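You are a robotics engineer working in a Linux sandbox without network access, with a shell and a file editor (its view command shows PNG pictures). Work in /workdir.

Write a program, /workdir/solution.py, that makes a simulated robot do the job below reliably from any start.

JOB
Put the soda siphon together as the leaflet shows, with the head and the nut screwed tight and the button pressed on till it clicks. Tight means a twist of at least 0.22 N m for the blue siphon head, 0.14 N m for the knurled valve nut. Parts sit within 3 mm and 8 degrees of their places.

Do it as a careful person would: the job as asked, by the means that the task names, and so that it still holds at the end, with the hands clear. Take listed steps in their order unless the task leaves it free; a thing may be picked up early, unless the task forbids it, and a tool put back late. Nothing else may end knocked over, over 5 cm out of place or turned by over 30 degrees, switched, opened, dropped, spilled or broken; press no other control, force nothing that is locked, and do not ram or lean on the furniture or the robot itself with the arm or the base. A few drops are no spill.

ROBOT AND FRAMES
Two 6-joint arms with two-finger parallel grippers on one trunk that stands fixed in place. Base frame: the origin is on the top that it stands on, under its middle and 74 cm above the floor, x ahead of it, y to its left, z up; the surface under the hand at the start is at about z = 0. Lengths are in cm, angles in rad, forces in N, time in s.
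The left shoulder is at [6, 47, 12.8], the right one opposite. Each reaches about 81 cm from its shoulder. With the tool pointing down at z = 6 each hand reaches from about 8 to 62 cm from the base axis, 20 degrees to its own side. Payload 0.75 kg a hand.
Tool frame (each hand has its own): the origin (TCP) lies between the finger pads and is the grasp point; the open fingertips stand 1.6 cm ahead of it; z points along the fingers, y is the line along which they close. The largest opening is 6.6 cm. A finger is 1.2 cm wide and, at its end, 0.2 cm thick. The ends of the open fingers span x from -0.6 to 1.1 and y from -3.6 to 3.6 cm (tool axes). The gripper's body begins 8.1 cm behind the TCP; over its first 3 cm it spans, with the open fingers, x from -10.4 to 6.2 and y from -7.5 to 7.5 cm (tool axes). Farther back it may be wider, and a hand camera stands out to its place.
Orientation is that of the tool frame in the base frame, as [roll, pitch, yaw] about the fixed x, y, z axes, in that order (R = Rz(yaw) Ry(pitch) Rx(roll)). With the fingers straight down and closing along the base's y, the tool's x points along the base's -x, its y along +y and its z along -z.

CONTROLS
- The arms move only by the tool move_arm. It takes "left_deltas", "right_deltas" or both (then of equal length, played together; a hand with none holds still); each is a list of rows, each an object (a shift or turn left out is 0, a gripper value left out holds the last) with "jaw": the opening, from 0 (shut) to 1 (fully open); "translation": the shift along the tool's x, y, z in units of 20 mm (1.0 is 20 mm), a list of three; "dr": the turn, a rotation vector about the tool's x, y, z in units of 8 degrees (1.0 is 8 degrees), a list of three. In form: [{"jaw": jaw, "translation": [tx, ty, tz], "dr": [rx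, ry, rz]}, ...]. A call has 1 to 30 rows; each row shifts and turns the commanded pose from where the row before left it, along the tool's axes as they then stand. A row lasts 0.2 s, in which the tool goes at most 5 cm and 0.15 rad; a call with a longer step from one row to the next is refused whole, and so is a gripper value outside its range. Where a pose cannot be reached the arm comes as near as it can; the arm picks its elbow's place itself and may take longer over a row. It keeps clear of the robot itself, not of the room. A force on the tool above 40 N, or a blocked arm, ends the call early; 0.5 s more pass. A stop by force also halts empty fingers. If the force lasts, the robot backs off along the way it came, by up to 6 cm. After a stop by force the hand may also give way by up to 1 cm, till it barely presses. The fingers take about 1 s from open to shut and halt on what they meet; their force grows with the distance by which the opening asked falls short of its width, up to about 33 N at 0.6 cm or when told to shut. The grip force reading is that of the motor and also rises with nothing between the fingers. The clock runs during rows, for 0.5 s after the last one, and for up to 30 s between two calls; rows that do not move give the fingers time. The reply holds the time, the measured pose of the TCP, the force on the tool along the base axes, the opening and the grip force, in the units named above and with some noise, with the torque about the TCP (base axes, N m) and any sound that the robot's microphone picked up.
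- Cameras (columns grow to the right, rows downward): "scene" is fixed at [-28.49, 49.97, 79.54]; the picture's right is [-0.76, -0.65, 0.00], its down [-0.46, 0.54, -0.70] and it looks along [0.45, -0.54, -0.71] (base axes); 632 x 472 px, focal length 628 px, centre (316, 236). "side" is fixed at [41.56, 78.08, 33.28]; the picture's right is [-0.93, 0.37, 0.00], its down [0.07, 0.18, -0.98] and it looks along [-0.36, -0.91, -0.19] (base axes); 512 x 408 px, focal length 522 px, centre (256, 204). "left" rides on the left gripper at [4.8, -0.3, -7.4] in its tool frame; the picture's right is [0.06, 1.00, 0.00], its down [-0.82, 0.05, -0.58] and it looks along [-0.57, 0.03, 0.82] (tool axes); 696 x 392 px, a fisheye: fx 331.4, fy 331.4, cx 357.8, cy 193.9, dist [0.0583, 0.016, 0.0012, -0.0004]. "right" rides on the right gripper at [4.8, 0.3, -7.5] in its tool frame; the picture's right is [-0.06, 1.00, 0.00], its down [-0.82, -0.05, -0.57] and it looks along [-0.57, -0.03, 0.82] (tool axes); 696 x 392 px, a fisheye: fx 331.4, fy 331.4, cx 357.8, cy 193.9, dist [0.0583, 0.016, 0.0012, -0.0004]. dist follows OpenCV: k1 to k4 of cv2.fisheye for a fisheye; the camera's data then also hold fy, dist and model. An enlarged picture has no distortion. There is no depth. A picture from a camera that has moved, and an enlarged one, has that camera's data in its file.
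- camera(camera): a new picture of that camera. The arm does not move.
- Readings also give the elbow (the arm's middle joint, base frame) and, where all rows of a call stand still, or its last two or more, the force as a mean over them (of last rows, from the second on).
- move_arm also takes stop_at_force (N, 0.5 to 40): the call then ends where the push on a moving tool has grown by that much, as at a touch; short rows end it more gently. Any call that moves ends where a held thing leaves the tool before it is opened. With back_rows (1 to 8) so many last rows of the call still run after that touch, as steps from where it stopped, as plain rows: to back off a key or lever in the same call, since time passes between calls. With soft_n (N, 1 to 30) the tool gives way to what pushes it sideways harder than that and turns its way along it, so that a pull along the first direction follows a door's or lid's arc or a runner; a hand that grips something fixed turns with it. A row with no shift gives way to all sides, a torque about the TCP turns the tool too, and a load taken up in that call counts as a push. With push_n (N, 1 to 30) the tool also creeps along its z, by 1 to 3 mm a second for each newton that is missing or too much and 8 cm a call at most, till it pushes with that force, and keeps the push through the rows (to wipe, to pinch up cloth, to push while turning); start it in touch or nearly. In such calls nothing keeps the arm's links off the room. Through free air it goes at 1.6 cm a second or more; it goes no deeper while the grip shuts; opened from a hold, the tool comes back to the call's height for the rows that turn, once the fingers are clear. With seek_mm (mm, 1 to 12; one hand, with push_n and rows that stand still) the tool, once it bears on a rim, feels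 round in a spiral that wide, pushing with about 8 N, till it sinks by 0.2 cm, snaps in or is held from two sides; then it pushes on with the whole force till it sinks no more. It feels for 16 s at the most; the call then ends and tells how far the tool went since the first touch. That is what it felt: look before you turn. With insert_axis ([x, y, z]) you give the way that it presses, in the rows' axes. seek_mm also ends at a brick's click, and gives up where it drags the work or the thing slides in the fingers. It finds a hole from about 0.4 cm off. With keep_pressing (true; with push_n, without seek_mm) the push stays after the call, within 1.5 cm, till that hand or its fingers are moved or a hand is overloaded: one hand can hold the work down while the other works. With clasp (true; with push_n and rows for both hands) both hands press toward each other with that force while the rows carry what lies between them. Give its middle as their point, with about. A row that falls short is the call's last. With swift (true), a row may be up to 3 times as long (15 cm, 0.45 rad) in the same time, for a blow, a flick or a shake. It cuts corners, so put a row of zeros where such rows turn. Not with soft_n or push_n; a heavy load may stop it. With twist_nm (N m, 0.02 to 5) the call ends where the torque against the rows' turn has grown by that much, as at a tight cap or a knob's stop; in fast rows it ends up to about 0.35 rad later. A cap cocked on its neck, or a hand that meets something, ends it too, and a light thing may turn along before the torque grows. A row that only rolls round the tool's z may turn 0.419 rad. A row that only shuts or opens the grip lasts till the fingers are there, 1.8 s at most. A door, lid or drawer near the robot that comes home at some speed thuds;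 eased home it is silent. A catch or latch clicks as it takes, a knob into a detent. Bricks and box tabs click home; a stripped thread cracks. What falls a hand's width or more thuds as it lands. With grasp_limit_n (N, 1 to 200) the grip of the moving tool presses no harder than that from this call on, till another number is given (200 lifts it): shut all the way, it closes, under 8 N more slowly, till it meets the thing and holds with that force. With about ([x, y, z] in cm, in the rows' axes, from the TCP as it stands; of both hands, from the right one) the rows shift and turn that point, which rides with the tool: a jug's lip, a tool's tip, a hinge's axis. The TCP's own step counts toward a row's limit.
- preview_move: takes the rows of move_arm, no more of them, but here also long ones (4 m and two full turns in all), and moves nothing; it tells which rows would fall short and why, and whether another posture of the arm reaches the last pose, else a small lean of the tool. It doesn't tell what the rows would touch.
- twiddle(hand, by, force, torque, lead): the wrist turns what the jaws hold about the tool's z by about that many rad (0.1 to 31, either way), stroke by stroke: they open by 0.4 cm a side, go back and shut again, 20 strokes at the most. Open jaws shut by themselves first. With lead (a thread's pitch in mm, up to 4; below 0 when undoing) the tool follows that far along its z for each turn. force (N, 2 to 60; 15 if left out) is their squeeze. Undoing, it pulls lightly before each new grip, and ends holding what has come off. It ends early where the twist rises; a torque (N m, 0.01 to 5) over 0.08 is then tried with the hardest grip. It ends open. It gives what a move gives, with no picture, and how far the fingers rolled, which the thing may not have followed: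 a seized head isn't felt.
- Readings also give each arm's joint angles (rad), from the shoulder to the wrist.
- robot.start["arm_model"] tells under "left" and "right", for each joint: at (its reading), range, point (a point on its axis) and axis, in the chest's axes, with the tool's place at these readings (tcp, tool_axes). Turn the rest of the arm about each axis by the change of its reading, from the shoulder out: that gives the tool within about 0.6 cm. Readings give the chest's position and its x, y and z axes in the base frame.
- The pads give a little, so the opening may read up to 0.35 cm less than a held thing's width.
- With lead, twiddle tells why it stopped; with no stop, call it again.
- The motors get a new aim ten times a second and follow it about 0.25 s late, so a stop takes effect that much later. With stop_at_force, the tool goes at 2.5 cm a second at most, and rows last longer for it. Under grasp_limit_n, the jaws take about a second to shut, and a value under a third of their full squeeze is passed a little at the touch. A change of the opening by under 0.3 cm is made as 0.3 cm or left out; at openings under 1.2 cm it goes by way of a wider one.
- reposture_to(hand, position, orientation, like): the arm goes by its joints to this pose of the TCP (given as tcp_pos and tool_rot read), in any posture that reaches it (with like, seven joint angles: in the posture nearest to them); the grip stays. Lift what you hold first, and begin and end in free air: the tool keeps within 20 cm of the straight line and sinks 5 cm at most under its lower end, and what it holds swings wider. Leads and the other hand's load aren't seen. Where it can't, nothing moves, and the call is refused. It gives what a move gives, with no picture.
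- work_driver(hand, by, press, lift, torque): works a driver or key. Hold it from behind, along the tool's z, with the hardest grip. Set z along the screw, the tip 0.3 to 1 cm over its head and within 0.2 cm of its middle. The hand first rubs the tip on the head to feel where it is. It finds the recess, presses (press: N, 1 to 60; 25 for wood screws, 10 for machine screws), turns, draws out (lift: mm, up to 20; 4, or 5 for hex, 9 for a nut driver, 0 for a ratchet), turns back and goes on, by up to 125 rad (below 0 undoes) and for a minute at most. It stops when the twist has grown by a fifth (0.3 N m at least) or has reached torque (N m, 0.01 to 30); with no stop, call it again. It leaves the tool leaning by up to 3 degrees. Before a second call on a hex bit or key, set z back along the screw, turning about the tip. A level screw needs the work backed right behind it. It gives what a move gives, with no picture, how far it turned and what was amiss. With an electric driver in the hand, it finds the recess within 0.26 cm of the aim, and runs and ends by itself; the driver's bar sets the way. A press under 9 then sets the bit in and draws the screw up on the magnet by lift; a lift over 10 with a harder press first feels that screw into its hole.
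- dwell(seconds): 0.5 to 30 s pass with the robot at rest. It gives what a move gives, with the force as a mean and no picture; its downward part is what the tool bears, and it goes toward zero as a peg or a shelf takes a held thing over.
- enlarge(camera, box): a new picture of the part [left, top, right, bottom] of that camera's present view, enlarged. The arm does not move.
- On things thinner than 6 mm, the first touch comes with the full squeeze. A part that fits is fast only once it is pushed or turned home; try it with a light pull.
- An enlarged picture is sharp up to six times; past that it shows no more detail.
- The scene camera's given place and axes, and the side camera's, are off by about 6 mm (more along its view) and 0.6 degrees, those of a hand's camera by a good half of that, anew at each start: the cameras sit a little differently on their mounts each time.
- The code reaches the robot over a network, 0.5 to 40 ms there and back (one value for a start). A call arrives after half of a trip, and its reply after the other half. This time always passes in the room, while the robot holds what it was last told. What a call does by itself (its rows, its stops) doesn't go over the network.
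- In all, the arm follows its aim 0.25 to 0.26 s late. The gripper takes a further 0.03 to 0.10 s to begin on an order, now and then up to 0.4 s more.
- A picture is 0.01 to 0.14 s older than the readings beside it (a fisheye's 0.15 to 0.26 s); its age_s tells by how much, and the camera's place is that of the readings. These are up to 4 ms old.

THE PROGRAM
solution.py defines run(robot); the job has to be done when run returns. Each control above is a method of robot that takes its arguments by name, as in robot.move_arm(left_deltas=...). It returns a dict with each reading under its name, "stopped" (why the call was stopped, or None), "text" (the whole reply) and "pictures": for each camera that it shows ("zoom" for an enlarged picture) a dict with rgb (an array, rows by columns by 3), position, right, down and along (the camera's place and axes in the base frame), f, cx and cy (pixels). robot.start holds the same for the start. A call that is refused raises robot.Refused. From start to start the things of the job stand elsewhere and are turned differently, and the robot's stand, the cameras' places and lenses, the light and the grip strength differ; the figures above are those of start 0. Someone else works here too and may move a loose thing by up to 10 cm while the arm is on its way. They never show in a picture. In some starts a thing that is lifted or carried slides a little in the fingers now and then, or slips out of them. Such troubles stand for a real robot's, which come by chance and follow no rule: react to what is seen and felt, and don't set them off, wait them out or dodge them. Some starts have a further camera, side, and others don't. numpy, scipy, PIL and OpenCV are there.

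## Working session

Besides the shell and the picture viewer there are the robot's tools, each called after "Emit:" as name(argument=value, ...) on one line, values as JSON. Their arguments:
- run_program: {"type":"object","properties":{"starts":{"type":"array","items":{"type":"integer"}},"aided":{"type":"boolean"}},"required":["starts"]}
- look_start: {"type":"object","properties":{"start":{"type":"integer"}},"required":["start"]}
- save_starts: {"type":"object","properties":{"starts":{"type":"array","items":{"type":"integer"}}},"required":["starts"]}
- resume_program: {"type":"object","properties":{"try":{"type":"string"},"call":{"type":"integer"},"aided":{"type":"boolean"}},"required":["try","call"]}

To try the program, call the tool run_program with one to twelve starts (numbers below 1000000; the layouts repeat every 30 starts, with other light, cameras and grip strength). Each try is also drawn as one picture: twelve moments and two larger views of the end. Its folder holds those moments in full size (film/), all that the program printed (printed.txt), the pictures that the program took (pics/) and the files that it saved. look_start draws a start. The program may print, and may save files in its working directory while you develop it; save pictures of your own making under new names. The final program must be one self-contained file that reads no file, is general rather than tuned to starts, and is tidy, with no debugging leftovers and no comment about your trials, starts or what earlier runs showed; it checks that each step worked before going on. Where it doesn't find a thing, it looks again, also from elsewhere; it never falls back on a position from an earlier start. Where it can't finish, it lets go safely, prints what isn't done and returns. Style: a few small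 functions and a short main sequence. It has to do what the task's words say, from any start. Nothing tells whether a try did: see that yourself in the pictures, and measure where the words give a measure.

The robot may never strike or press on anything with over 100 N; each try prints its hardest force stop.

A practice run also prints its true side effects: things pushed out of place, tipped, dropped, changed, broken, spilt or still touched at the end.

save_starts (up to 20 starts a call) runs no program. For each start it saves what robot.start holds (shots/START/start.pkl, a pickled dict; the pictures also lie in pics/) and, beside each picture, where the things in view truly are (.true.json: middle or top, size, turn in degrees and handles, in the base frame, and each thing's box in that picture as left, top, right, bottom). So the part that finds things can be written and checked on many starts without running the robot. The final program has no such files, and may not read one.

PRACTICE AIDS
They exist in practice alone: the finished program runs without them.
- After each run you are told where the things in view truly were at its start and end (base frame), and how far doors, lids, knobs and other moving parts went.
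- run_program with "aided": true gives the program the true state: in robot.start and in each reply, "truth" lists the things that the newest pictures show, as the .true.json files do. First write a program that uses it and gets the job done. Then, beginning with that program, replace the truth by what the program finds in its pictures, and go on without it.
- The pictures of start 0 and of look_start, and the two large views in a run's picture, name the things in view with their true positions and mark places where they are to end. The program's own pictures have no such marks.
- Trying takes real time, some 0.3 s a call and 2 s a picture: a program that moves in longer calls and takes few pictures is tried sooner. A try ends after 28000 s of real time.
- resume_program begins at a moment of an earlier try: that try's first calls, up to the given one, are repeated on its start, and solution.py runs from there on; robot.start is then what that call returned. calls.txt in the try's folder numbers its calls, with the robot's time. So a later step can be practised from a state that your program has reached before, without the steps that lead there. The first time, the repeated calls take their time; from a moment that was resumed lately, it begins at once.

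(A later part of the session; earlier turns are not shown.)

```bash
cd /workdir && ls && wc -l src/*.py && cat b.sh && cat src/02_arm.py
```

```text
L.sh
P.sh
S.py
__pycache__
b.sh
ba.py
calls.py
design.py
dev
e1.py
e2.py
e3.py
e4.py
e5.py
ed.py
fitk.py
fitl.py
mont.py
off.py
pics
prof.py
runs
shots
solution.py
src
src_v1
src_v2
start0
t1.py
t10.py
t11.py
t12.py
t13.py
t14.py
t15.py
t16.py
t17.py
t18.py
t19.py
t2.py
t20.py
t21.py
t22.py
t23.py
t3.py
t4.py
t5.py
t6.py
t7.py
t8.py
t9.py
v
  158 src/01_kinematics.py
  219 src/02_arm.py
   72 src/03_view.py
   92 src/04_calibrate.py
  259 src/05_shapes.py
   67 src/06_finding.py
  135 src/07_routes.py
  465 src/08_handling.py
  259 src/09_fitting.py
   24 src/10_main.py
 1750 total
#!/bin/bash
# dev build: src/0*.py + harness + experiment
cd /workdir; cat src/[01]*.py dev/harness.py "$@" > solution.py; python3 -m py_compile solution.py
# ---------------------------------------------------------------- the arms

OPEN = 6.6
STIFFNESS = np.array([43.0, 265.0, 227.0, 10.0, 37.0, 10.4])  # of the joints, N m / rad
FIRMNESS = 22.0  # of a hand that presses down, N / cm


class Arm:
    """One arm. Joint angles and poses are the true ones: the readings plus the calibrated offsets."""

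    def __init__(self, robot, side):
        self.robot, self.side = robot, side
        self.offsets = np.zeros(6)
        self.mount = np.zeros(6)  # the camera's shift and turn on its mount, tool axes
        self.way = np.zeros(6)  # which way each joint last went
        self.held = None  # the part in the hand, in the tool's frame
        self.source = None  # where that part was taken from, and how the tool was turned there
        self.load = 0.0  # the downward force on the hand
        self.wall = 57.0  # how far out to its side there is room
        self.heard = ""
        self.note(robot.start)
        self.goal = self.q
        self.aim = self.q  # what the motors are told

    def note(self, reply):
        self.reply = reply
        R = Rotation.from_euler("xyz", reply[self.side + "_tool_rot"]).as_matrix()
        near = np.delete(reply[self.side + "_joint angles"], 2)
        self.read = inverse(self.side, np.array(reply[self.side + "_tcp_pos"]), R, near)
        if self.read is None or np.abs(self.read - near).max() > 0.02:
            self.read = near
        self.opening = reply[self.side + "_opening"]
        self.strain = np.linalg.norm(reply[self.side + "_force"])
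        self.torque = -R[:, 2] @ reply[self.side + "_moment"]
        self.heard += reply.get("heard") or ""

    def order(self, control, **arguments):
        try:
            self.note(control(**arguments))
        except self.robot.Refused as refusal:
            raise Trouble(f"the {self.side} arm refused a move: {refusal}") from None

    @property
    def q(self):
        return self.read + self.offsets

    @property
    def pose(self):
        return forward(self.side, self.q)

    @property
    def push(self):
        """The force with which the hand presses down, going by how far it stays above its goal."""
        return FIRMNESS * (self.pose[0][2] - forward(self.side, self.goal)[0][2])

    @property
    def carried(self):
        """The part in the hand, in the base frame."""
        return self.held.moved(*self.pose[::-1])

    def recalibrate(self, offsets, mount):
        self.aim, self.goal = self.aim + offsets - self.offsets, self.goal + offsets - self.offsets
        self.offsets, self.mount = offsets, mount

    def lag(self, q, push=0.0):
        """How far the aim has to lie beyond a joint's goal: against sag or for a push, and against friction each way."""
        g = gravity_torque(self.side, q)
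        carried = jacobian(self.side, q)[2] * (self.load - push) / 100 / STIFFNESS
        sag = np.array([0, -2.8 * g[1] - 2, -7, 0, -6 * g[4], 0]) / 1000 + carried
        return sag, np.array([3.5, 9.5 + abs(g[1]), 8.5, 3, 5, 3.5]) / 1000

    def reposture(self, aim):
        """Tells the motors an absolute aim, which makes it known again after a stop."""
        p, R = forward(self.side, aim - self.offsets)
        self.order(self.robot.reposture_to, hand=self.side, position=p.tolist(),
                   orientation=Rotation.from_matrix(R).as_euler("xyz").tolist(),
                   like=np.insert(aim - self.offsets, 2, 0.0).tolist())
        self.aim = aim

    def rows(self, aims):
        """The rows of move_arm that lead through these aims."""
        rows, (p0, R0) = [], forward(self.side, self.aim - self.offsets)
        for aim in aims:
            p1, R1 = forward(self.side, aim - self.offsets)
            rows.append({"translation": (R0.T @ (p1 - p0) / 2).tolist(),
                         "dr": (np.degrees(turn_vector(R0.T @ R1)) / 8).tolist()})
            p0, R0 = p1, R1
        return rows

    def send(self, aims, width=None):
        """Moves through the aims, a row each, or more where a row would be too long."""
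        steps, aims = zip([self.aim, *aims], aims), []
        for a, b in steps:
            (p0, R0), (p1, R1) = forward(self.side, a - self.offsets), forward(self.side, b - self.offsets)
            count = int(max(np.linalg.norm(p1 - p0) / 4.5, np.linalg.norm(turn_vector(R0.T @ R1)) / 0.144)) + 1
            aims.extend(np.linspace(a, b, count + 1)[1:])
        for first in range(0, len(aims), 30):
            part = aims[first:first + 30]
            rows = self.rows(part)
            if width is not None:
                rows[0]["jaw"] = float(np.clip(width / OPEN, 0, 1))
            self.order(self.robot.move_arm, **{self.side + "_deltas": rows})
            self.aim = part[-1]
            if self.reply["stopped"]:
                self.aim = self.goal = self.q
                raise Trouble(f"the {self.side} arm was stopped: {self.reply['stopped']}")

    def follow(self, path, width=None):
        """Goes along a path of joint angles, leading each joint by its lag."""
        aims, turned_at = [], self.q
        for q in path:
            ahead = q - turned_at
            self.way = np.where(np.abs(ahead) > 0.0015, np.sign(ahead), self.way)
            turned_at = np.where(ahead * self.way > 0, q, turned_at)
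            sag, friction = self.lag(q)
            aims.append(q + sag + self.way * friction)
        self.goal = path[-1]
        self.send(aims, width)

    def swing_path(self, start, end, pace=1.0):
        reach = np.linalg.norm(forward(self.side, end)[0] - forward(self.side, start)[0])
        change = np.abs(end - start)
        steps = max(reach / 2.5, (change[0] + abs(sum((end - start)[[1, 2, 4]])) + change[3] + change[5]) / 0.115,
                    change[:3].max() / 0.055) / pace
        return [start + (end - start) * f for f in eased(steps)]

    def line_path(self, start, p, R, speed=8.0):
        """A straight way for the tool, at `speed` cm/s; None if the joints don't allow it."""
        p0, R0 = forward(self.side, start)
        swivel = turn_vector(R0.T @ R)
        path = [start]
        for f in eased(max(np.linalg.norm(p - p0) / (0.2 * speed), np.linalg.norm(swivel) / 0.1)):
            q = inverse(self.side, p0 + (p - p0) * f, R0 @ turn(swivel * f), path[-1])
            if not within_limits(q, -0.03) or np.abs(q - path[-1]).max() > 0.5:
                return None
            path.append(q)
        return path[1:]

    def line(self, p, R=None, speed=8.0, width=None):
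        path = self.line_path(self.goal, p, forward(self.side, self.goal)[1] if R is None else R, speed)
        if path is None:
            raise Trouble(f"the {self.side} arm can't reach {np.round(p, 1)}")
        self.follow(path, width)

    def settle(self, tolerance=0.04, tries=6):
        """Nudges the joints that friction has left off their goal, till the tool is within the tolerance."""
        for _ in range(tries):
            miss = self.goal - self.q
            twist = jacobian(self.side, self.q) @ miss
            if np.linalg.norm(twist[:3]) < tolerance and np.linalg.norm(twist[3:]) < max(0.012, tolerance / 10):
                break
            sag, friction = self.lag(self.goal)
            now, off = self.aim - self.q, np.abs(miss) > 0.0009
            edge = sag + 0.8 * np.sign(miss) * friction
            lead = np.where(miss > 0, np.maximum(now, edge), np.minimum(now, edge))
            aim = np.where(off, self.goal + np.clip(lead, sag - 3 * friction, sag + 3 * friction), self.aim)
            self.way = np.where(off, np.sign(miss), self.way)
            self.send([(self.aim + aim) / 2, aim])
        return np.linalg.norm(forward(self.side, self.goal)[0] - self.pose[0])

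    def press(self, force, floor=0.0):
        """Goes straight down till the hand stands and bears this force; False if the TCP gets to the floor first."""
        p, sunk = forward(self.side, self.goal)[0], 0.0
        for _ in range(30):
            z = self.pose[0][2]
            if z < floor:
                break
            if sunk < 0.1 and self.push > force - 1.5 or self.strain > 35:
                return True
            p = p - np.clip((force - self.push) / FIRMNESS, 0.1, 0.4) * UP
            self.line(p, speed=4)
            sunk = z - self.pose[0][2]
            log(f"[{P.n}] press {force} z {self.pose[0][2]:.2f} e {self.pose[0] - p} push {self.push:.0f} F {self.reply[self.side + '_force']}")
        return False

    def bear_down(self, force, path):
        """Pushes down with a force all along a path. Only the elbow is led against its friction, so that the hand
        does not pull sideways."""
        self.goal, self.way = path[-1], np.eye(6)[2]
        lags = [self.lag(q, force) for q in path]
        self.send([q + sag + self.way * friction for q, (sag, friction) in zip(path, lags)])

    def shove(self, force):
        """Pushes on what the hand bears on with this force, till it sinks no more."""
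        for _ in range(5):
            z = self.pose[0][2]
            self.bear_down(force, [self.q] * 2)
            log(f"[{P.n}] shove {force} p {self.pose[0]} F {self.reply[self.side + '_force']}")
            if self.pose[0][2] > z - 0.08:
                break

    def ease_off(self):
        """Takes the push and the twist off the hand, where it is."""
        self.load, self.goal = 0.0, self.q
        self.send([self.goal + self.lag(self.goal)[0]])

    def jaws(self, width):
        """Opens or shuts the fingers to a width, waits for them, and returns the opening."""
        self.send([self.aim] * 4, width)
        return self.opening

    def look(self):
        self.wide = View(self.robot.camera(camera=self.side)["pictures"][self.side], self)
        return self.wide

    def zoom(self, point, span):
        """An enlarged picture that shows a ball `span` wide round a point; None if that is out of view."""
        lens = self.wide
        lens.read = self.read
        lens.place(self.offsets, self.mount)
        (u, v), (height, width) = lens.project(point), lens.rgb.shape[:2]
        if not (0 < u < width and 0 < v < height):
            return None
        half = np.clip(lens.focal[0] * span / 2 / np.linalg.norm(point - lens.c), height / 12, height / 2)
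        u, v = np.clip(u, half, width - half), np.clip(v, half, height - half)
        box = [int(np.ceil(u - half)), int(np.ceil(v - half)), int(u + half), int(v + half)]
        return View(self.robot.enlarge(camera=self.side, box=box)["pictures"]["zoom"], self)
```

```bash
cd /workdir && cat src/08_handling.py
```

```text
# ---------------------------------------------------------------- looking, picking up and putting down

SEATS = {"bottle": 0.0, "tube": 1.5, "seal": 18.0, "head": 16.0, "pin": 20.2, "nut": 21.4, "button": 23.87}
GRIP_HEIGHT = {"bottle": 16.2, "tube": 17.45, "seal": 0.72, "head": 1.35, "pin": 3.7, "nut": 1.1, "button": 0.95}
GRIP_WIDTH = {"bottle": 3.5, "tube": 1.2, "seal": 2.7, "head": 4.8, "pin": 0.6, "nut": 3.1, "button": 2.6}
PADS = np.array([0.0, 0.0, 1.0])  # where a part is gripped, tool frame
IN_BLOCK = {"tube": 0.4, "pin": 4.0}  # heights at which these stand in their block
LYING = {"tube": (1.51, 0.5), "seal": (1.57, 1.5), "head": (1.83, 3.1), "pin": (1.57, 0.56), "nut": (1.57, 1.56),
         "button": (1.57, 1.3)}  # tilt, and height of the underside's middle
RIGHTING_LEANS = (-0.72, 0.92)  # as far as the tool can lean close above the table
TABLE = Plan(0.5, (-10, -42), (46, 42))
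COLOURS = {"tube": "pale", "seal": "red", "head": "blue", "pin": "brass", "nut": "pale", "button": "red"}


class Bench:
    """The two arms, and what is known of the things on the table."""

    def __init__(self, robot):
        self.arms = [Arm(robot, side) for side in SHOULDER]
        self.main, self.helper = self.arms
        self.fixtures = np.vstack([MAST, PLINTHS])
        self.parts = {}
        self.spout = None  # the way it points, once the head is on
        self.slack = 0.0  # by how much the things are taken to be larger
        self.misses = []  # the last grips that came to nothing: arm, place, tool's axes

    def other(self, arm):
        return self.arms[1 - self.arms.index(arm)]

    def imagined(self, without=None, slack=0.0):
        """A copy to plan with, that lacks a part or takes all things to be larger."""
        trial = copy.copy(self)
        trial.parts = {name: part for name, part in self.parts.items() if name != without}
        trial.slack += slack
        return trial

    def balls(self, without=None):
        balls = [part.balls() for name, part in self.parts.items() if name != without]
        return np.vstack([self.fixtures, *balls]) + [0, 0, 0, self.slack]

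    def back_off(self, arm):
        """Takes a hand straight out from among things: up with a part in it, otherwise back along the fingers."""
        (p, R), balls = forward(arm.side, arm.goal), self.balls()
        if clearance(arm, arm.goal, balls, arm.held) < 0.3:
            ends = p + np.arange(22)[:, None] * (-R[:, 2] if arm.held is None else UP)
            gaps = [clearance(arm, inverse(arm.side, end, R), balls, arm.held) for end in ends]
            arm.line(ends[np.argmax(np.minimum(gaps, 1.0))], speed=6)

    def move(self, arm, p, R, speed):
        self.back_off(arm)
        arm.follow(route(arm, p, R, np.vstack([self.balls(), arm_balls(self.other(arm))]), speed) or [arm.goal])

    def park(self, arm):
        if np.abs(arm.goal - PARK).max() > 0.01:
            self.move(arm, *forward(arm.side, PARK), 14)

    def travel(self, arm, p, R, speed=14):
        self.park(self.other(arm))
        self.move(arm, p, R, speed)
        arm.reposture(arm.aim)


def overview(bench):
    """Pictures of the table from high up, by both hands."""
    views = []
    for arm in bench.arms:
        for q in SURVEY:
            arm.follow(arm.swing_path(arm.goal, q))
            arm.send([arm.aim])
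            views.append(arm.look())
        arm.follow(arm.swing_path(arm.goal, PARK))
    return views


def survey(bench):
    """Calibrates both arms, finds all things roughly, and makes the arm nearer to the dip tube the main one."""
    for arm in bench.arms:
        arm.reposture(arm.aim)
        arm.follow(arm.swing_path(arm.goal, PARK))
    views = overview(bench)
    for arm in bench.arms:
        learn_colours(arm, [view for view in views if view.arm is arm])
    calibrate(bench.arms, views)
    for name, looks in LOOKS.items():
        places = open_places(bench, views, name, looks, TABLE)
        if not places:
            raise Trouble(f"the {name} is not to be seen")
        bench.parts[name] = Part(name, at_height(places[0], IN_BLOCK.get(name, 0.0)))
    tube, pin = bench.parts["tube"].p, bench.parts["pin"].p
    bench.fixtures = np.vstack([MAST, PLINTHS, leaflet_balls(views), block_balls(tube, pin)])
    bench.main, bench.helper = sorted(bench.arms, key=lambda arm: apart(SHOULDER[arm.side], tube))
    bench.main.wall, bench.helper.wall = np.inf, table_end(views, bench.helper.side)


def open_places(bench, views, name, looks, plan):
    """The likeliest places of a part where nothing else stands, the best first."""
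    others = [(part.middle, part.shape.radius + SHAPES[name].radius) for part in bench.parts.values() if part.name != name]
    return [place for place, likeness in likely_places(views, looks, plan, 6)
            if likeness > 0.01 and all(apart(place, middle) > 0.8 * room for middle, room in others)
            and np.all(np.linalg.norm(bench.fixtures[:, :3] - place - UP, axis=1) > 0.8 * bench.fixtures[:, 3])]


def resting_poses(part, place):
    """The ways in which a part may stand or lie at a place; the first is the usual one."""
    name = part.name
    in_block = name in IN_BLOCK and place[2] > 3
    if in_block or name not in IN_BLOCK:
        yield Part(name, at_height(place, IN_BLOCK.get(name, 0.0)), layers=part.layers)
    if name in ("nut", "button"):
        yield Part(name, at_height(place, part.height), -UP)
    if name in LYING and not in_block:
        tilt, z = LYING[name]
        for heading in np.arange(12) * np.pi / 6:
            axis = about_z(heading) @ about_y(tilt) @ UP
            yield Part(name, at_height(place - (0.92 if name == "tube" else 0.42) * part.height * axis, z), axis)


def focus(part):
    """The point to enlarge round, and how widely."""
    if part.name in ("bottle", "tube"):
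        return part.at(part.height - 1.5), 7.0
    return part.middle, 2.5 + 1.3 * max(part.height, 2 * part.shape.radius)


def refit(view, part, blockers, shift=0.5, swivel=0.1):
    """Fits a part that rests somewhere near where it is thought to."""
    freedom = loose([shift, shift, 0.1], [0.03, 0.03, swivel]) if part.lying else loose([shift, shift, 0.04])
    return fit(view, part, freedom, blockers, focus(part)[0])


def confirmed(view, part):
    """Whether a fitted part is really there, by its edges and its colour."""
    if part.name in COLOURS:
        inside = [part.at(z) + 0.7 * r * circle(part.axis, 6) for r, z in part.shape.corners if r > 0]
        tint, shown = view.sample(np.dstack([colour(view, COLOURS[part.name]), np.ones(view.rgb.shape[:2], np.float32)]),
                                  np.array(inside)).sum(axis=(0, 1))
        return part.quality > 0.4 and tint > 0.35 * shown
    return part.quality > 0.4


def find_spout(view, part):
    """The way the head's spout points: that in which the picture is the most like steel."""
    ways = circle(part.axis, 72)
    lines = np.array([part.spout_line(way) for way in ways])
    steel = view.sample(colour(view, "pale") * view.arm.unhidden, lines).mean(axis=1) * (lines[..., 2].min(axis=1) > 0)
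    return ways[np.argmax(ndimage.gaussian_filter1d(steel, 1.5, mode="wrap"))]


def viewpoints(bench, point):
    """Poses from which a hand looks down on a point from a little way off, the easier ones first. A hand with a part
    in it does the looking itself, and keeps that part above the point."""
    options, balls = [], bench.balls()
    arms = [arm for arm in bench.arms if arm.held is not None] or bench.arms
    for arm, swivel, lean, distance in itertools.product(arms, np.arange(-3, 4) * 0.8, (0, -0.4, 0.4), (11, 16, 22)):
        R = pointing(bearing(point - SHOULDER[arm.side]) + swivel, lean)
        p = point - R @ [-0.2 * distance, 0, distance]
        sight = segment_distance(balls[:, :3], p + R @ [4.8, 0, -7.4], point) - balls[:, 3]
        hidden = (sight < 1.5) & (np.hypot(*(balls[:, :2] - point[:2]).T) > 5)
        low = arm.held is not None and arm.held.moved(R, p).lowest < point[2] + 3
        if not low and not hidden.any() and clearance(arm, posture(arm.side, p, R), balls) > 2:
            effort = abs(swivel) / 2 + 2 * abs(lean) + distance / 10 + max(apart(point, SHOULDER[arm.side]) - 45, 0) / 5
            options.append((effort + 0.5 * (arm is bench.helper), arm, p, R))
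    return [option[1:] for option in sorted(options, key=lambda option: option[0])]


def look_for(bench, name, point):
    """Looks closely at a point and round about it; returns the part as it stands or lies there, or None."""
    known = bench.parts[name]
    for arm, p, R in viewpoints(bench, point)[:9:4]:
        bench.travel(arm, p, R)
        wide = arm.look()
        others = [Fingers(arm)] + [part for part in bench.parts.values() if part is not known]
        near = Plan(0.4, point[:2] - 14, point[:2] + 14)
        for place in [point] + open_places(bench, [wide], name, FALLEN_LOOKS[name], near)[:2]:
            guesses = list(resting_poses(known, place))
            view = arm.zoom(*focus(guesses[0]))
            fits = [] if view is None else [refit(view, guess, others, 0.7, 0.2) for guess in guesses]
            log("find", name, P.n, place, [(round(f.quality, 2), round(f.tilt, 1)) for f in sorted(fits, key=lambda f: -f.quality)[:3]])
            fits = [part for part in fits if confirmed(view, part)]
            if fits:
                part = max(fits, key=lambda part: part.quality + 0.05 * (part.tilt < 0.5))
                log("found", name, part.p, part.axis, round(part.quality, 2), terr(part))
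                if "head" in part.layers:
                    bench.spout = find_spout(wide, part)
                    part.spout = bench.spout if name == "head" else None
                return part
    return None


def search_points(bench, name):
    """Where to look for a part: at its last place, and then wherever new pictures of the whole table suggest."""
    yield focus(bench.parts[name])[0]
    if all(arm.held is None for arm in bench.arms):
        for arm in bench.arms:
            bench.park(arm)
        for place in open_places(bench, overview(bench), name, FALLEN_LOOKS[name], TABLE)[:2]:
            yield focus(next(resting_poses(bench.parts[name], place)))[0]


def find(bench, name):
    """Notes where a part is now, and returns it."""
    for point in search_points(bench, name):
        part = look_for(bench, name, point)
        if part is not None:
            bench.parts[name] = part
            return part
    raise Trouble(f"the {name} is not to be found")


def grip_pose(part, heading, lean):
    R, point = pointing(heading, lean), part.at(GRIP_HEIGHT[part.name])
    dip = 0.6 * (np.cos(lean) + abs(np.sin(lean)))  # of the fingertips below that point
    z = max(point[2] + (dip - 0.6) * (part.tilt < 0.5), dip + 0.12)
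    return at_height(point, z) - R @ PADS, R


def standoff(part):
    """From how far back along the fingers a part is approached."""
    return 8.5 if part.name == "head" else 5.0


def lift(part):
    """How far a part is raised to get it off the table or out of its block."""
    return (6.5 if part.name == "tube" else 3.0) * UP


def best_heading(bench, arm, part, lean):
    """The heading in which the arm best takes a part at this lean; None if there is no room for any."""
    outward, balls, options = bearing(part.p - SHOULDER[arm.side]), bench.balls(without=part.name), []
    if part.lying:
        headings = [bearing(part.axis) + turn for turn in (0, np.pi)
                    if lean not in RIGHTING_LEANS or lean * np.cos(turn) < 0]
    else:
        headings = [heading for heading in outward + np.arange(-18, 19) * np.pi / 20
                    if part.spout is None or abs(pointing(heading)[:, 1] @ part.spout) < 0.4]
    for heading in headings:
        p, R = grip_pose(part, heading, lean)
        gap = np.inf
        for shift in (0, 3 * UP, -standoff(part) / 2 * R[:, 2], -standoff(part) * R[:, 2]):
            if gap > 0.35:
                gap = min(gap, clearance(arm, posture(arm.side, p + shift, R), balls))
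        missed = any(tried is arm and apart(place, p) < 1 and np.abs(axes - R).max() < 0.25 for tried, place, axes in bench.misses)
        if gap > 0.35 and not missed:
            options.append((min(gap, 2.5) - 0.3 * abs(wrap(heading - outward)), heading))
    return max(options)[1] if options else None


def in_hand(part, p, R):
    return part.moved(R.T, -R.T @ p)


def upright_lean(held):
    """The lean of the tool at which the part in it is upright."""
    return np.arctan2(-held.axis[0], -held.axis[2])


def grip(arm, part, p, R):
    arm.line(p, R, speed=4)
    arm.settle(0.1, 3)
    show(arm, "at grip")
    if abs(arm.jaws(0) - GRIP_WIDTH[part.name]) > 0.45:
        raise Trouble(f"the fingers missed the {part.name}")
    show(arm, "gripped")
    held = in_hand(part, *arm.pose)
    arm.held = held.moved(np.eye(3), [0, -held.at(GRIP_HEIGHT[part.name])[1], 0])


def pick(bench, arm, name, heading, lean):
    """Takes a part up, looking at it again on the way down."""
    part = seen = bench.parts[name]
    p, R = grip_pose(part, heading, lean)
    bench.travel(arm, p - standoff(part) * R[:, 2], R)
    for last in (False, True):
        view = arm.zoom(*focus(seen))
        seen = refit(view, seen.moved(np.eye(3), (part.p - seen.p) * UP), [Fingers(arm)], 0.4)
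        log("pick", name, P.n, arm.side, round(heading, 2), lean, seen.p, seen.p - part.p, round(seen.quality, 2), terr(seen))
        if not confirmed(view, seen):
            raise Trouble(f"the {name} is no longer where it was")
        swivel = wrap(bearing(seen.axis) - bearing(part.axis)) if part.lying else 0
        p, R = grip_pose(seen, heading + swivel, lean)
        if not last:
            arm.line(p - standoff(part) / 2 * R[:, 2], R, speed=6)
            arm.send([arm.aim])
    bench.misses = bench.misses[-1:] + [(arm, p, R)]
    grip(arm, seen, p, R)
    bench.misses = []
    arm.load, arm.source = 5.5 if name == "bottle" else 0.0, (bench.parts.pop(name).moved(np.eye(3), seen.p - part.p), R)
    arm.line(p + lift(part), speed=4)
    show(arm, "lifted")


def let_go(arm, back):
    """Opens the hand where it is, and draws it back along the fingers."""
    arm.ease_off()
    arm.held = None
    arm.jaws(OPEN)
    p, R = arm.pose
    arm.line(p - back * R[:, 2])


def settled(part):
    """The part as it comes to rest when let go on the table."""
    spout = None if part.spout is None else unit(part.spout * [1, 1, 0])
    return part if part.tilt > 0.5 else Part(part.name, at_height(part.p, IN_BLOCK.get(part.name, 0.0)), UP, part.layers, spout)


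def put(bench, arm, p, R):
    held = arm.held
    bench.travel(arm, p + lift(held), R, speed=10)
    arm.line(p + 0.5 * UP, speed=4)
    arm.load = 0.0
    arm.press(7, p[2] - 0.1)
    show(arm, "put")
    bench.parts[held.name] = settled(arm.carried)
    let_go(arm, standoff(held))


def put_back(bench, arm):
    part, R = arm.source
    put(bench, arm, part.p - R @ arm.held.p, R)


def leans(part):
    """The leans at which a part may be taken to be moved."""
    if part.tilt < 0.5:
        return 0, 0.3, -0.3, 0.55, -0.55
    return (*RIGHTING_LEANS, 0, 0.35, -0.35, 0.65, -0.65) if part.lying else RIGHTING_LEANS


def fitting_leans(part):
    """The leans at which a part may be taken to be fitted. The parts from the block can't be stood up on the table."""
    if part.tilt < 0.5:
        return (0,)
    return RIGHTING_LEANS[1:] if part.name in IN_BLOCK else ()


def takeable(bench, part, arms, leans):
    return any(best_heading(bench, arm, part, lean) is not None for lean in leans for arm in arms)


def accessible(bench, part):
    """Whether some hand gets at a part; a part in the block is left to the main hand."""
    if part.name in IN_BLOCK and not part.lying:
        return takeable(bench, part, [bench.main], [0])
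    return takeable(bench, part, bench.arms, leans(part))


def within_reach(bench, bottle):
    """Whether the main hand can work and turn over the bottle."""
    farthest = 41 if "tube" in bottle.layers else 35
    return 25 < apart(bottle.p, SHOULDER[bench.main.side]) < farthest and apart(bottle.p, (-3, 0)) > 16.5


def ready(bench, part):
    """Whether the main arm can take a part to fit it. The bottle has to be within reach instead,
    and to leave room for each other part to be taken when its turn comes."""
    if part.name != "bottle":
        return takeable(bench, part, [bench.main], fitting_leans(part))
    if not within_reach(bench, part):
        return False
    trial = bench.imagined()
    stack = trial.parts["bottle"] = Part("bottle", part.p, layers=part.layers)
    for name in [name for name in SEATS if name in trial.parts][1:]:
        if not accessible(trial, trial.parts[name]) and accessible(trial.imagined(without="bottle"), trial.parts[name]):
            return False
        stack.layers[trial.parts.pop(name).name] = SEATS[name]
    return True


def unreadiness(bench, part):
    """0 for a part that is ready, or can be stood up, with room to spare; 0.4 if just so; otherwise 1."""
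    rightable = part.lying and part.name not in IN_BLOCK
    for slack, grade in ((1.0, 0.0), (0.25, 0.4)):
        trial = bench.imagined(slack=slack)
        if ready(trial, part) or rightable and takeable(trial, part, bench.arms, RIGHTING_LEANS):
            return grade
    return 1.0


def spot_faults(bench, part, spots):
    """How ill each spot suits a part: by crowding, by lying off the main arm's best range, and by being far."""
    balls = bench.balls(without=part.name)
    balls = balls[balls[:, 2] - balls[:, 3] < 6]
    room = (np.linalg.norm(spots[:, None, :2] - balls[:, :2], axis=-1) - balls[:, 3]).min(axis=1)
    reach, way, middle = (np.linalg.norm((spots - point)[:, :2], axis=1)
                          for point in (SHOULDER[bench.main.side], part.p, [17, 0, 0]))
    if part.name == "bottle":
        faults = np.maximum(11 - room, 0) + np.maximum(np.abs(reach - 31) - 3, 0) + 0.6 * np.maximum(19 - middle, 0)
        return faults + 0.05 * way + 100 * (room < 6.3)
    needed = 6.5 if part.name == "head" else 4.0
    return np.maximum(needed + 3 - room, 0) + np.maximum(np.abs(reach - 38) - 10, 0) + 0.2 * way + 100 * (room < needed)


def setting_poses(bench, arm, held, spot, lean):
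    """The poses in which the arm has room to set what it holds down on a spot, at this lean."""
    balls = bench.balls(without=held.name)
    for swivel in sorted(np.arange(-5, 6) * 0.5, key=abs):
        R = pointing(bearing(spot - SHOULDER[arm.side]) + swivel, lean)
        turned = held.moved(R, 0)
        p = at_height(spot - turned.middle, -turned.lowest)
        if all(clearance(arm, posture(arm.side, p + shift, R), balls) > 1
               for shift in (0, 3 * UP, -standoff(held) * R[:, 2])):
            yield p, R


def best_move(bench, part):
    """The best way to set a part down so that it is ready, or nearer to being so: the arm, its grip and last pose."""
    spots = Plan(1.5, (2, -36), (28, 37)).level(0.0).reshape(-1, 3)
    faults, best, tested = spot_faults(bench, part, spots), (np.inf,), {}
    for lean, arm in itertools.product(leans(part), bench.arms):
        heading = best_heading(bench, arm, part, lean)
        if heading is None:
            continue
        pose = grip_pose(part, heading, lean)
        held, gap = in_hand(part, *pose), clearance(arm, posture(arm.side, *pose), bench.balls(without=part.name))
        end_lean = np.clip(upright_lean(held), *RIGHTING_LEANS)
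        lying = abs(end_lean - upright_lean(held)) > 0.25 or part.name in IN_BLOCK
        reach = np.linalg.norm((spots - SHOULDER[arm.side])[:, :2], axis=1)
        costs = faults + np.maximum(reach - 47, 0) + 3 * abs(lean) + 6 * max(1.2 - gap, 0) + 40 * lying
        for k in np.argsort(costs)[:150]:
            if costs[k] >= best[0]:
                break
            for p, R in itertools.islice(setting_poses(bench, arm, held, spots[k], lean if lying and part.lying else end_lean), 1 + 10 * lying):
                if lying or (k, lying) not in tested:
                    tested[k, lying] = unreadiness(bench, settled(held.moved(R, p)))
                cost = costs[k] + tested[k, lying] * (20 + 20 * (apart(spots[k], part.middle) < 5))
                best = min(best, (cost, arm, (heading, lean), (p, R)), key=lambda move: move[0])
    if len(best) == 1:
        raise Trouble(f"neither arm has room to move the {part.name}")
    return best[1:]


def shift(bench, part):
    """Moves a part to a better place. Where no hand gets at it, moves what is in the way, or else cuts it fine."""
    if not accessible(bench, part):
        obstacles = [other for name, other in bench.parts.items()
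                     if other is not part and name not in IN_BLOCK and "head" not in list(other.layers)[1:]
                     and accessible(bench.imagined(without=name), part) and accessible(bench, other)]
        if obstacles:
            part = find(bench, obstacles[-1].name)
    arm, hold, pose = best_move(bench if accessible(bench, part) else bench.imagined(slack=-0.7), part)
    log("move", part.name, arm.side, hold, pose[0], stance(arm.side, *pose))
    pick(bench, arm, part.name, *hold)
    put(bench, arm, *pose)


def bring(bench, name):
    """Finds a part, and moves it till it stands ready for the main arm."""
    for attempt in range(5):
        part = find(bench, name)
        if name != "bottle":
            done = ready(bench, part)
        else:
            done = within_reach(bench, part) if attempt else unreadiness(bench, part) == 0
        if done:
            return part
        shift(bench, part)
    raise Trouble(f"the {name} can't be brought to the main arm")


def fetch(bench, name):
    part = bring(bench, name)
    lean = fitting_leans(part)[0]
    pick(bench, bench.main, name, best_heading(bench, bench.main, part, lean), lean)
```

```bash
cd /workdir && cat src/09_fitting.py src/10_main.py; cat dev/common.py dev/full.py dev/cont.py
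```

```text
# ---------------------------------------------------------------- fitting the parts onto the bottle

SIGHT_OFFSETS = {"tube": (0.0, 1.5), "head": (2.9, 3.0), "pin": (1.8, 2.5)}  # how far short of and above the stack
ENTERED = {"tube": 1.8, "seal": 19.1, "head": 17.2, "pin": 20.55, "nut": 22.25, "button": 24.8}  # once lower than this
THREADS = {"head": (16.9, 0.3, 0.22), "nut": (21.87, 0.15, 0.14)}  # height at the thread's start, pitch, twist in N m
TAMPING = {"seal": (1.8, (16, 22, 28)), "head": (1.6, (6,)), "nut": (1.4, (6,)), "button": (0.8, (14, 20, 25, 29))}  # opening, forces to try
TIPS = np.array([0.2, 0.0, 1.6])


def carrying_pose(held, point, heading):
    """The tool's pose that has the part in it upright, with the middle of its underside at a point."""
    R = pointing(heading, upright_lean(held))
    return point - R @ held.p, R


def measure_stack(bench, blockers):
    """Notes where the top of the stack is, as the main hand sees it from close by."""
    stack = bench.parts["bottle"]
    seen = refit(bench.main.zoom(*focus(stack)), stack, blockers)
    log("stack", P.n, seen.p, seen.p - stack.p, round(seen.quality, 2), terr(seen), [(k, round(v, 2), P.truth[k]["foot_top_z"][0], P.truth[k]["tilt"]) for k, v in list(stack.layers.items())[-1:]], P.truth["bottle"]["yaw"])
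    if seen.quality < 0.35:
        find(bench, "bottle")
        raise Trouble("the bottle has been moved")
    stack.p = at_height(seen.p, 0)


def sighting_pose(held, stack, heading):
    short, above = SIGHT_OFFSETS.get(held.name, (2.8, 3.0))
    return carrying_pose(held, stack.top + above * UP - short * pointing(heading)[:, 0], heading)


def fitting_heading(bench):
    """The heading in which the main hand sets its part on; a screw part starts with the wrist wound back."""
    arm, stack, held = bench.main, bench.parts["bottle"], bench.main.held
    for swivel in (2.7, 2.4, 2.1, 1.8, 1.5) * (held.name in THREADS) + (0.4, 0.9, -0.9, 1.4, -1.4, 1.9, -1.9, 2.4, -2.4):
        heading = bearing(stack.p - SHOULDER[arm.side]) + swivel
        poses = sighting_pose(held, stack, heading), carrying_pose(held, stack.at(SEATS[held.name]), heading)
        if all(clearance(arm, posture(arm.side, *pose), bench.balls(without="bottle")) > 0.5 for pose in poses):
            return heading
    raise Trouble(f"the main arm can't hold the {held.name} over the bottle")


def sight(bench, heading):
    """Brings the part in the main hand near the top of the stack, and measures both from that one standpoint."""
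    arm = bench.main
    bench.travel(arm, *sighting_pose(arm.held, bench.parts["bottle"], heading), speed=10)
    (p, R), part = arm.pose, arm.carried
    view = arm.zoom(part.middle, 3 + part.height * 0.7 + part.shape.radius)
    steady, slid = (fit(view, part, loose(shift, tilt, R), [Fingers(arm)], p + R @ PADS)
                    for shift, tilt in (([0.2, 0.08, 0.12], [0.015, 0.05, 0]), ([0.4, 0.08, 0.5], [0.03, 0.2, 0])))
    part = slid if slid.quality > steady.quality + 0.08 else steady
    log("held", part.name, P.n, in_hand(part, p, R).p, in_hand(part, p, R).axis, "was", arm.held.p, arm.held.axis, round(steady.quality, 2), round(slid.quality, 2), terr(part))
    if part.quality < 0.25:
        raise Trouble(f"the {part.name} is not to be seen in the hand")
    arm.held = in_hand(part, p, R)
    measure_stack(bench, [Fingers(arm), part])


def twist(arm, angle, push):
    """Turns the part in the hand clockwise about its axis, along its thread, while pushing on it with this force."""
    (p, R), path = forward(arm.side, arm.goal), [arm.goal]
    p = at_height(p, arm.pose[0][2])
    pivot = p + R @ (arm.held.p * [1, 0, 1])
    pitch = THREADS[arm.held.name][1] if arm.held.name in THREADS else 0.0
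    for a in np.linspace(0, angle, int(angle / 0.14) + 2)[1:]:
        T = about_z(-a)
        path.append(inverse(arm.side, pivot + T @ (p - pivot) - pitch * a / (2 * np.pi) * UP, T @ R, path[-1]))
    arm.bear_down(push, path[1:])
    log(f"[{P.n}] twist {angle:.2f} {arm.carried.p} j5 {arm.q[5]:.2f} tilt {np.degrees(np.arccos(-arm.pose[1][2, 2])):.1f} push {push} F {arm.reply[arm.side + '_force']} M {arm.torque:.2f} lag {10.4 * HANDED[arm.side] * (arm.goal[5] - arm.q[5]):.2f} o {arm.opening}")


def lower(bench, point, heading):
    """Lowers the part in the main hand from over a point, with a twist where it catches; tells whether it went in."""
    arm, name = bench.main, bench.main.held.name
    push = 6 if name == "seal" else 8

    def bears(level):
        return arm.press(push, carrying_pose(arm.held, at_height(point, level), heading)[0][2])

    arm.line(*carrying_pose(arm.held, point + 0.6 * UP, heading), speed=4)
    arm.settle(0.06, 4)
    show(arm, "above")
    if name == "tube" and not bears(point[2] - 1.0):
        arm.line(*carrying_pose(arm.held, at_height(point, SEATS[name] + 1.0), heading), speed=5)
    for angle in (0.4, 0.4, 0):
        if not bears(SEATS[name] - 0.8):
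            raise Trouble(f"the {name} finds nothing under it")
        log("bears at %.2f" % arm.carried.p[2], P.truth[name]["foot_top_z"], P.truth[name]["tilt"], T(name) - T("bottle"))
        if arm.carried.p[2] < ENTERED[name]:
            return True
        if angle:
            twist(arm, angle, 7)
    return False


def mate(bench):
    """Sets the part in the main hand into or onto the stack, feeling round for the place if it catches."""
    arm, stack, name = bench.main, bench.parts["bottle"], bench.main.held.name
    heading, ways = fitting_heading(bench), circle(UP, 8)
    for offset in (0 * UP, *0.15 * ways[[0, 4, 2, 6]], *0.27 * ways[[1, 5, 3, 7]]):
        sight(bench, heading)
        if lower(bench, stack.top + offset, heading):
            stack.layers[name] = THREADS[name][0] if name in THREADS else min(arm.carried.p[2], ENTERED[name])
            if name in THREADS:
                stroke(bench, name, [])
            return unhand(bench)
        arm.ease_off()
    raise Trouble(f"the {name} does not go on")


def unhand(bench):
    """Lets go of the part on the stack, and notes where that has left the stack and the spout."""
    arm, stack = bench.main, bench.parts["bottle"]
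    stack.p = at_height(arm.carried.p, 0)
    if arm.held.name == "head":
        bench.spout = unit(arm.carried.spout * [1, 1, 0])
    let_go(arm, stack.height + 4 - arm.pose[0][2])


def look_down(bench, heading):
    """Brings the empty main hand over the stack, and measures where the stack stands."""
    arm, stack = bench.main, bench.parts["bottle"]
    name = list(stack.layers)[-1]
    top = Part(name, stack.at(stack.layers[name]))
    p, R = grip_pose(top, heading, 0)
    bench.travel(arm, at_height(p, max(p[2] + 5, stack.height + 3)), R)
    measure_stack(bench, [Fingers(arm)])


def stroke(bench, name, drag):
    """Screws the part in the main hand on as far as the wrist turns; tells whether it is tight. Near the end, a
    firm push keeps the bottle from turning along. `drag` gathers the twist while the thread runs freely."""
    arm, layers, (_, pitch, tight) = bench.main, bench.parts["bottle"].layers, THREADS[name]
    firm, excess = 3 + 50 * tight, 0.0
    arm.ease_off()
    while (room := 2.85 - HANDED[arm.side] * arm.goal[5]) > 0.1 and arm.carried.p[2] > layers[name] - 0.45:
        free = layers[name] - SEATS[name] > 0.5 * pitch
        angle = min(room, 1.25 if free else 0.2 if excess > 0.1 else 0.4)
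        twist(arm, angle, 8 if free else firm)
        layers[name] = max(layers[name] - pitch * angle / (2 * np.pi), SEATS[name])
        excess = arm.torque - np.median(drag + [0.08])
        if excess > tight + 0.07 and not free:
            return True
        if excess < 0.1:
            drag.append(arm.torque)
        elif not free:
            firm = min(firm + 1.5, 20)
    return False


def tighten(bench, name):
    """Grips a screw part anew and turns it, till it is tight."""
    arm, stack, drag = bench.main, bench.parts["bottle"], []
    for _ in range(8):
        headings = bearing(stack.p - SHOULDER[arm.side]) + np.arange(2.75, 0, -0.1)
        heading = next(h for h in headings if name != "head" or abs(pointing(h)[:, 1] @ bench.spout) < 0.45)
        look_down(bench, heading)
        part = Part(name, stack.at(stack.layers[name]), spout=bench.spout if name == "head" else None)
        grip(arm, part, *grip_pose(part, heading, 0))
        tight = stroke(bench, name, drag)
        unhand(bench)
        if tight:
            stack.layers[name] = SEATS[name]
            return
    raise Trouble(f"the {name} does not get tight")


def tamp(bench, name):
    """Presses on the top part with the fingertips, and checks by their height, and the button's click, that it is home."""
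    arm, stack = bench.main, bench.parts["bottle"]
    heading = bearing(stack.p - SHOULDER[arm.side]) + 0.4
    look_down(bench, heading)
    R, top = pointing(heading), stack.layers[name] + SHAPES[name].height
    width, forces = TAMPING[name]
    arm.line(stack.at(top + 1.0) - R @ TIPS, R, width=width)
    arm.settle(0.08, 3)
    level = SEATS[name] + SHAPES[name].height + TIPS[2]
    touches = arm.press(7, level - 0.5)
    for force in forces:
        if touches:
            arm.shove(force)
        sunk = level - arm.pose[0][2]
        home = abs(sunk) < 0.25 and (name != "button" or "snap" in arm.heard)
        log("tamp", name, "miss %.2f" % (arm.pose[0][2] - level), P.truth[name]["foot_top_z"], P.truth[name]["tilt"], T(name) - T("bottle"))
        if home:
            break
    arm.ease_off()
    arm.line(arm.pose[0] + 3 * UP)
    arm.jaws(OPEN)
    if sunk > 0.4 and name not in THREADS:
        bench.parts[name] = Part(name, stack.p)
        del stack.layers[name]
    if not home:
        raise Trouble(f"the {name} is not home")
    stack.layers[name] = SEATS[name]


def install(bench, name):
    """Does a step of the leaflet. The first is to stand the bottle within easy reach."""
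    if name == "bottle":
        find(bench, "head")
        bring(bench, name)
    if name not in bench.parts["bottle"].layers:
        if bench.main.held is None:
            fetch(bench, name)
        checkpoint(bench, name + "_held")
        bench.main.heard = ""
        mate(bench)
        checkpoint(bench, name + "_on")
    if name in THREADS:
        tighten(bench, name)
    if name in TAMPING:
        tamp(bench, name)


def free(bench, arm):
    """Empties a hand: notes where a part was lost, leaves one on the stack, or puts it back."""
    stack = bench.parts.get("bottle")
    if arm.held is not None and arm.jaws(0) < 0.25:
        lost, arm.held = arm.carried, None
        if stack is not None and apart(lost.p, stack.p) < 0.4 and lost.p[2] < stack.height + 1:
            stack.layers.setdefault(lost.name, THREADS.get(lost.name, [SEATS[lost.name]])[0])
        else:
            bench.parts[lost.name] = settled(lost)
    if arm.held is None:
        if arm.opening < OPEN - 0.3:
            let_go(arm, 0.0)
    elif stack is not None and arm.held.name in stack.layers:
        unhand(bench)
    else:
        put_back(bench, arm)


def recover(bench):
    """Frees the hands after a mishap; a part from the block is kept while it can still be fitted."""
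    for arm in bench.arms:
        keep = arm is bench.main and arm.held is not None and arm.held.name in IN_BLOCK and arm.opening > 0.25
        if not keep or not within_reach(bench, bench.parts["bottle"]):
            free(bench, arm)
    stack = bench.parts["bottle"]
    if "head" not in stack.layers and not within_reach(bench, stack):
        bring(bench, "bottle")


def persist(bench, name):
    """Fits a part, and tries again after a mishap; tells whether that worked."""
    for attempt in range(8):
        try:
            if attempt:
                recover(bench)
            checkpoint(bench, name + str(attempt))
            install(bench, name)
            return True
        except Trouble as trouble:
            print(trouble)
            log("TROUBLE", P.n, trouble, {k: (v["centre"], v["tilt"]) for k, v in P.truth.items()})
    return False




# ---------------------------------------------------------------- the job

def stand_down(bench):
    """Sets down what a hand still holds, and takes both hands away."""
    for arm in bench.arms:
        try:
            free(bench, arm)
            bench.park(arm)
        except Trouble as trouble:
            print(trouble)


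def run(robot):
    bench, undone = Bench(robot), list(SEATS)
    try:
        survey(bench)
        while undone and persist(bench, undone[0]):
            del undone[0]
    except Trouble as trouble:
        print(trouble)
    stand_down(bench)
    print("Not done: " + ", ".join(undone) if undone else "The siphon is put together.")
import base64, zlib
def T(name): return np.array(P.truth[name]['centre'],float)
def terr(part):
    t=P.truth.get(part.name)
    if t is None: return ''
    c=np.array(t['centre'],float)
    return 'terr %s tilt %s'%(part.at(part.shape.height/2)-c,t['tilt'])
def checkpoint(bench,tag):
    st=dict(parts={k:(p.name,p.p,p.axis,p.layers,p.spout) for k,p in bench.parts.items()},fixtures=np.float32(bench.fixtures),main=bench.arms.index(bench.main),
      arms=[dict(offsets=a.offsets,mount=a.mount,way=a.way,load=a.load,wall=a.wall,goal=a.goal,aim=a.aim,wood=a.wood,unhidden=np.uint8(a.unhidden),
         source=None if a.source is None else ((a.source[0].name,a.source[0].p,a.source[0].axis,a.source[0].layers,a.source[0].spout),a.source[1]),held=None if a.held is None else (a.held.name,a.held.p,a.held.axis,a.held.layers,a.held.spout)) for a in bench.arms],extra={k:v for k,v in bench.__dict__.items() if k not in('arms','main','helper','fixtures','parts')})
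    n=P.n+globals().get('N0',0)
    open(f'ck_{tag}.txt','w').write(f'N0={n}\nCK='+repr(base64.b64encode(zlib.compress(pickle.dumps(st))).decode())+'\n')
    log('CHECKPOINT',tag,'call',n,'t',P.t)
def restore(robot):
    st=pickle.loads(zlib.decompress(base64.b64decode(CK)))
    b=Bench(robot)
    b.parts={k:Part(*v) for k,v in st['parts'].items()}; b.fixtures=np.float64(st['fixtures']); b.main=b.arms[st['main']]; b.helper=b.other(b.main); b.__dict__.update(st['extra'])
    for a,d in zip(b.arms,st['arms']):
        a.__dict__.update(d); a.unhidden=np.float32(a.unhidden); a.held=None if d['held'] is None else Part(*d['held']); a.source=d.get('source') and (Part(*d['source'][0]),d['source'][1]); a.look()
    return b
def experiment(robot): job(robot)
def experiment(robot):
    b=restore(robot)
    L=b.parts['bottle'].layers
    for name in SEATS:
        if name not in L or name==list(L)[-1] and (L[name]!=SEATS[name] and name!='tube' or name=='bottle' and b.main.held is None):
            if not persist(b,name): break
    stand_down(b)
```

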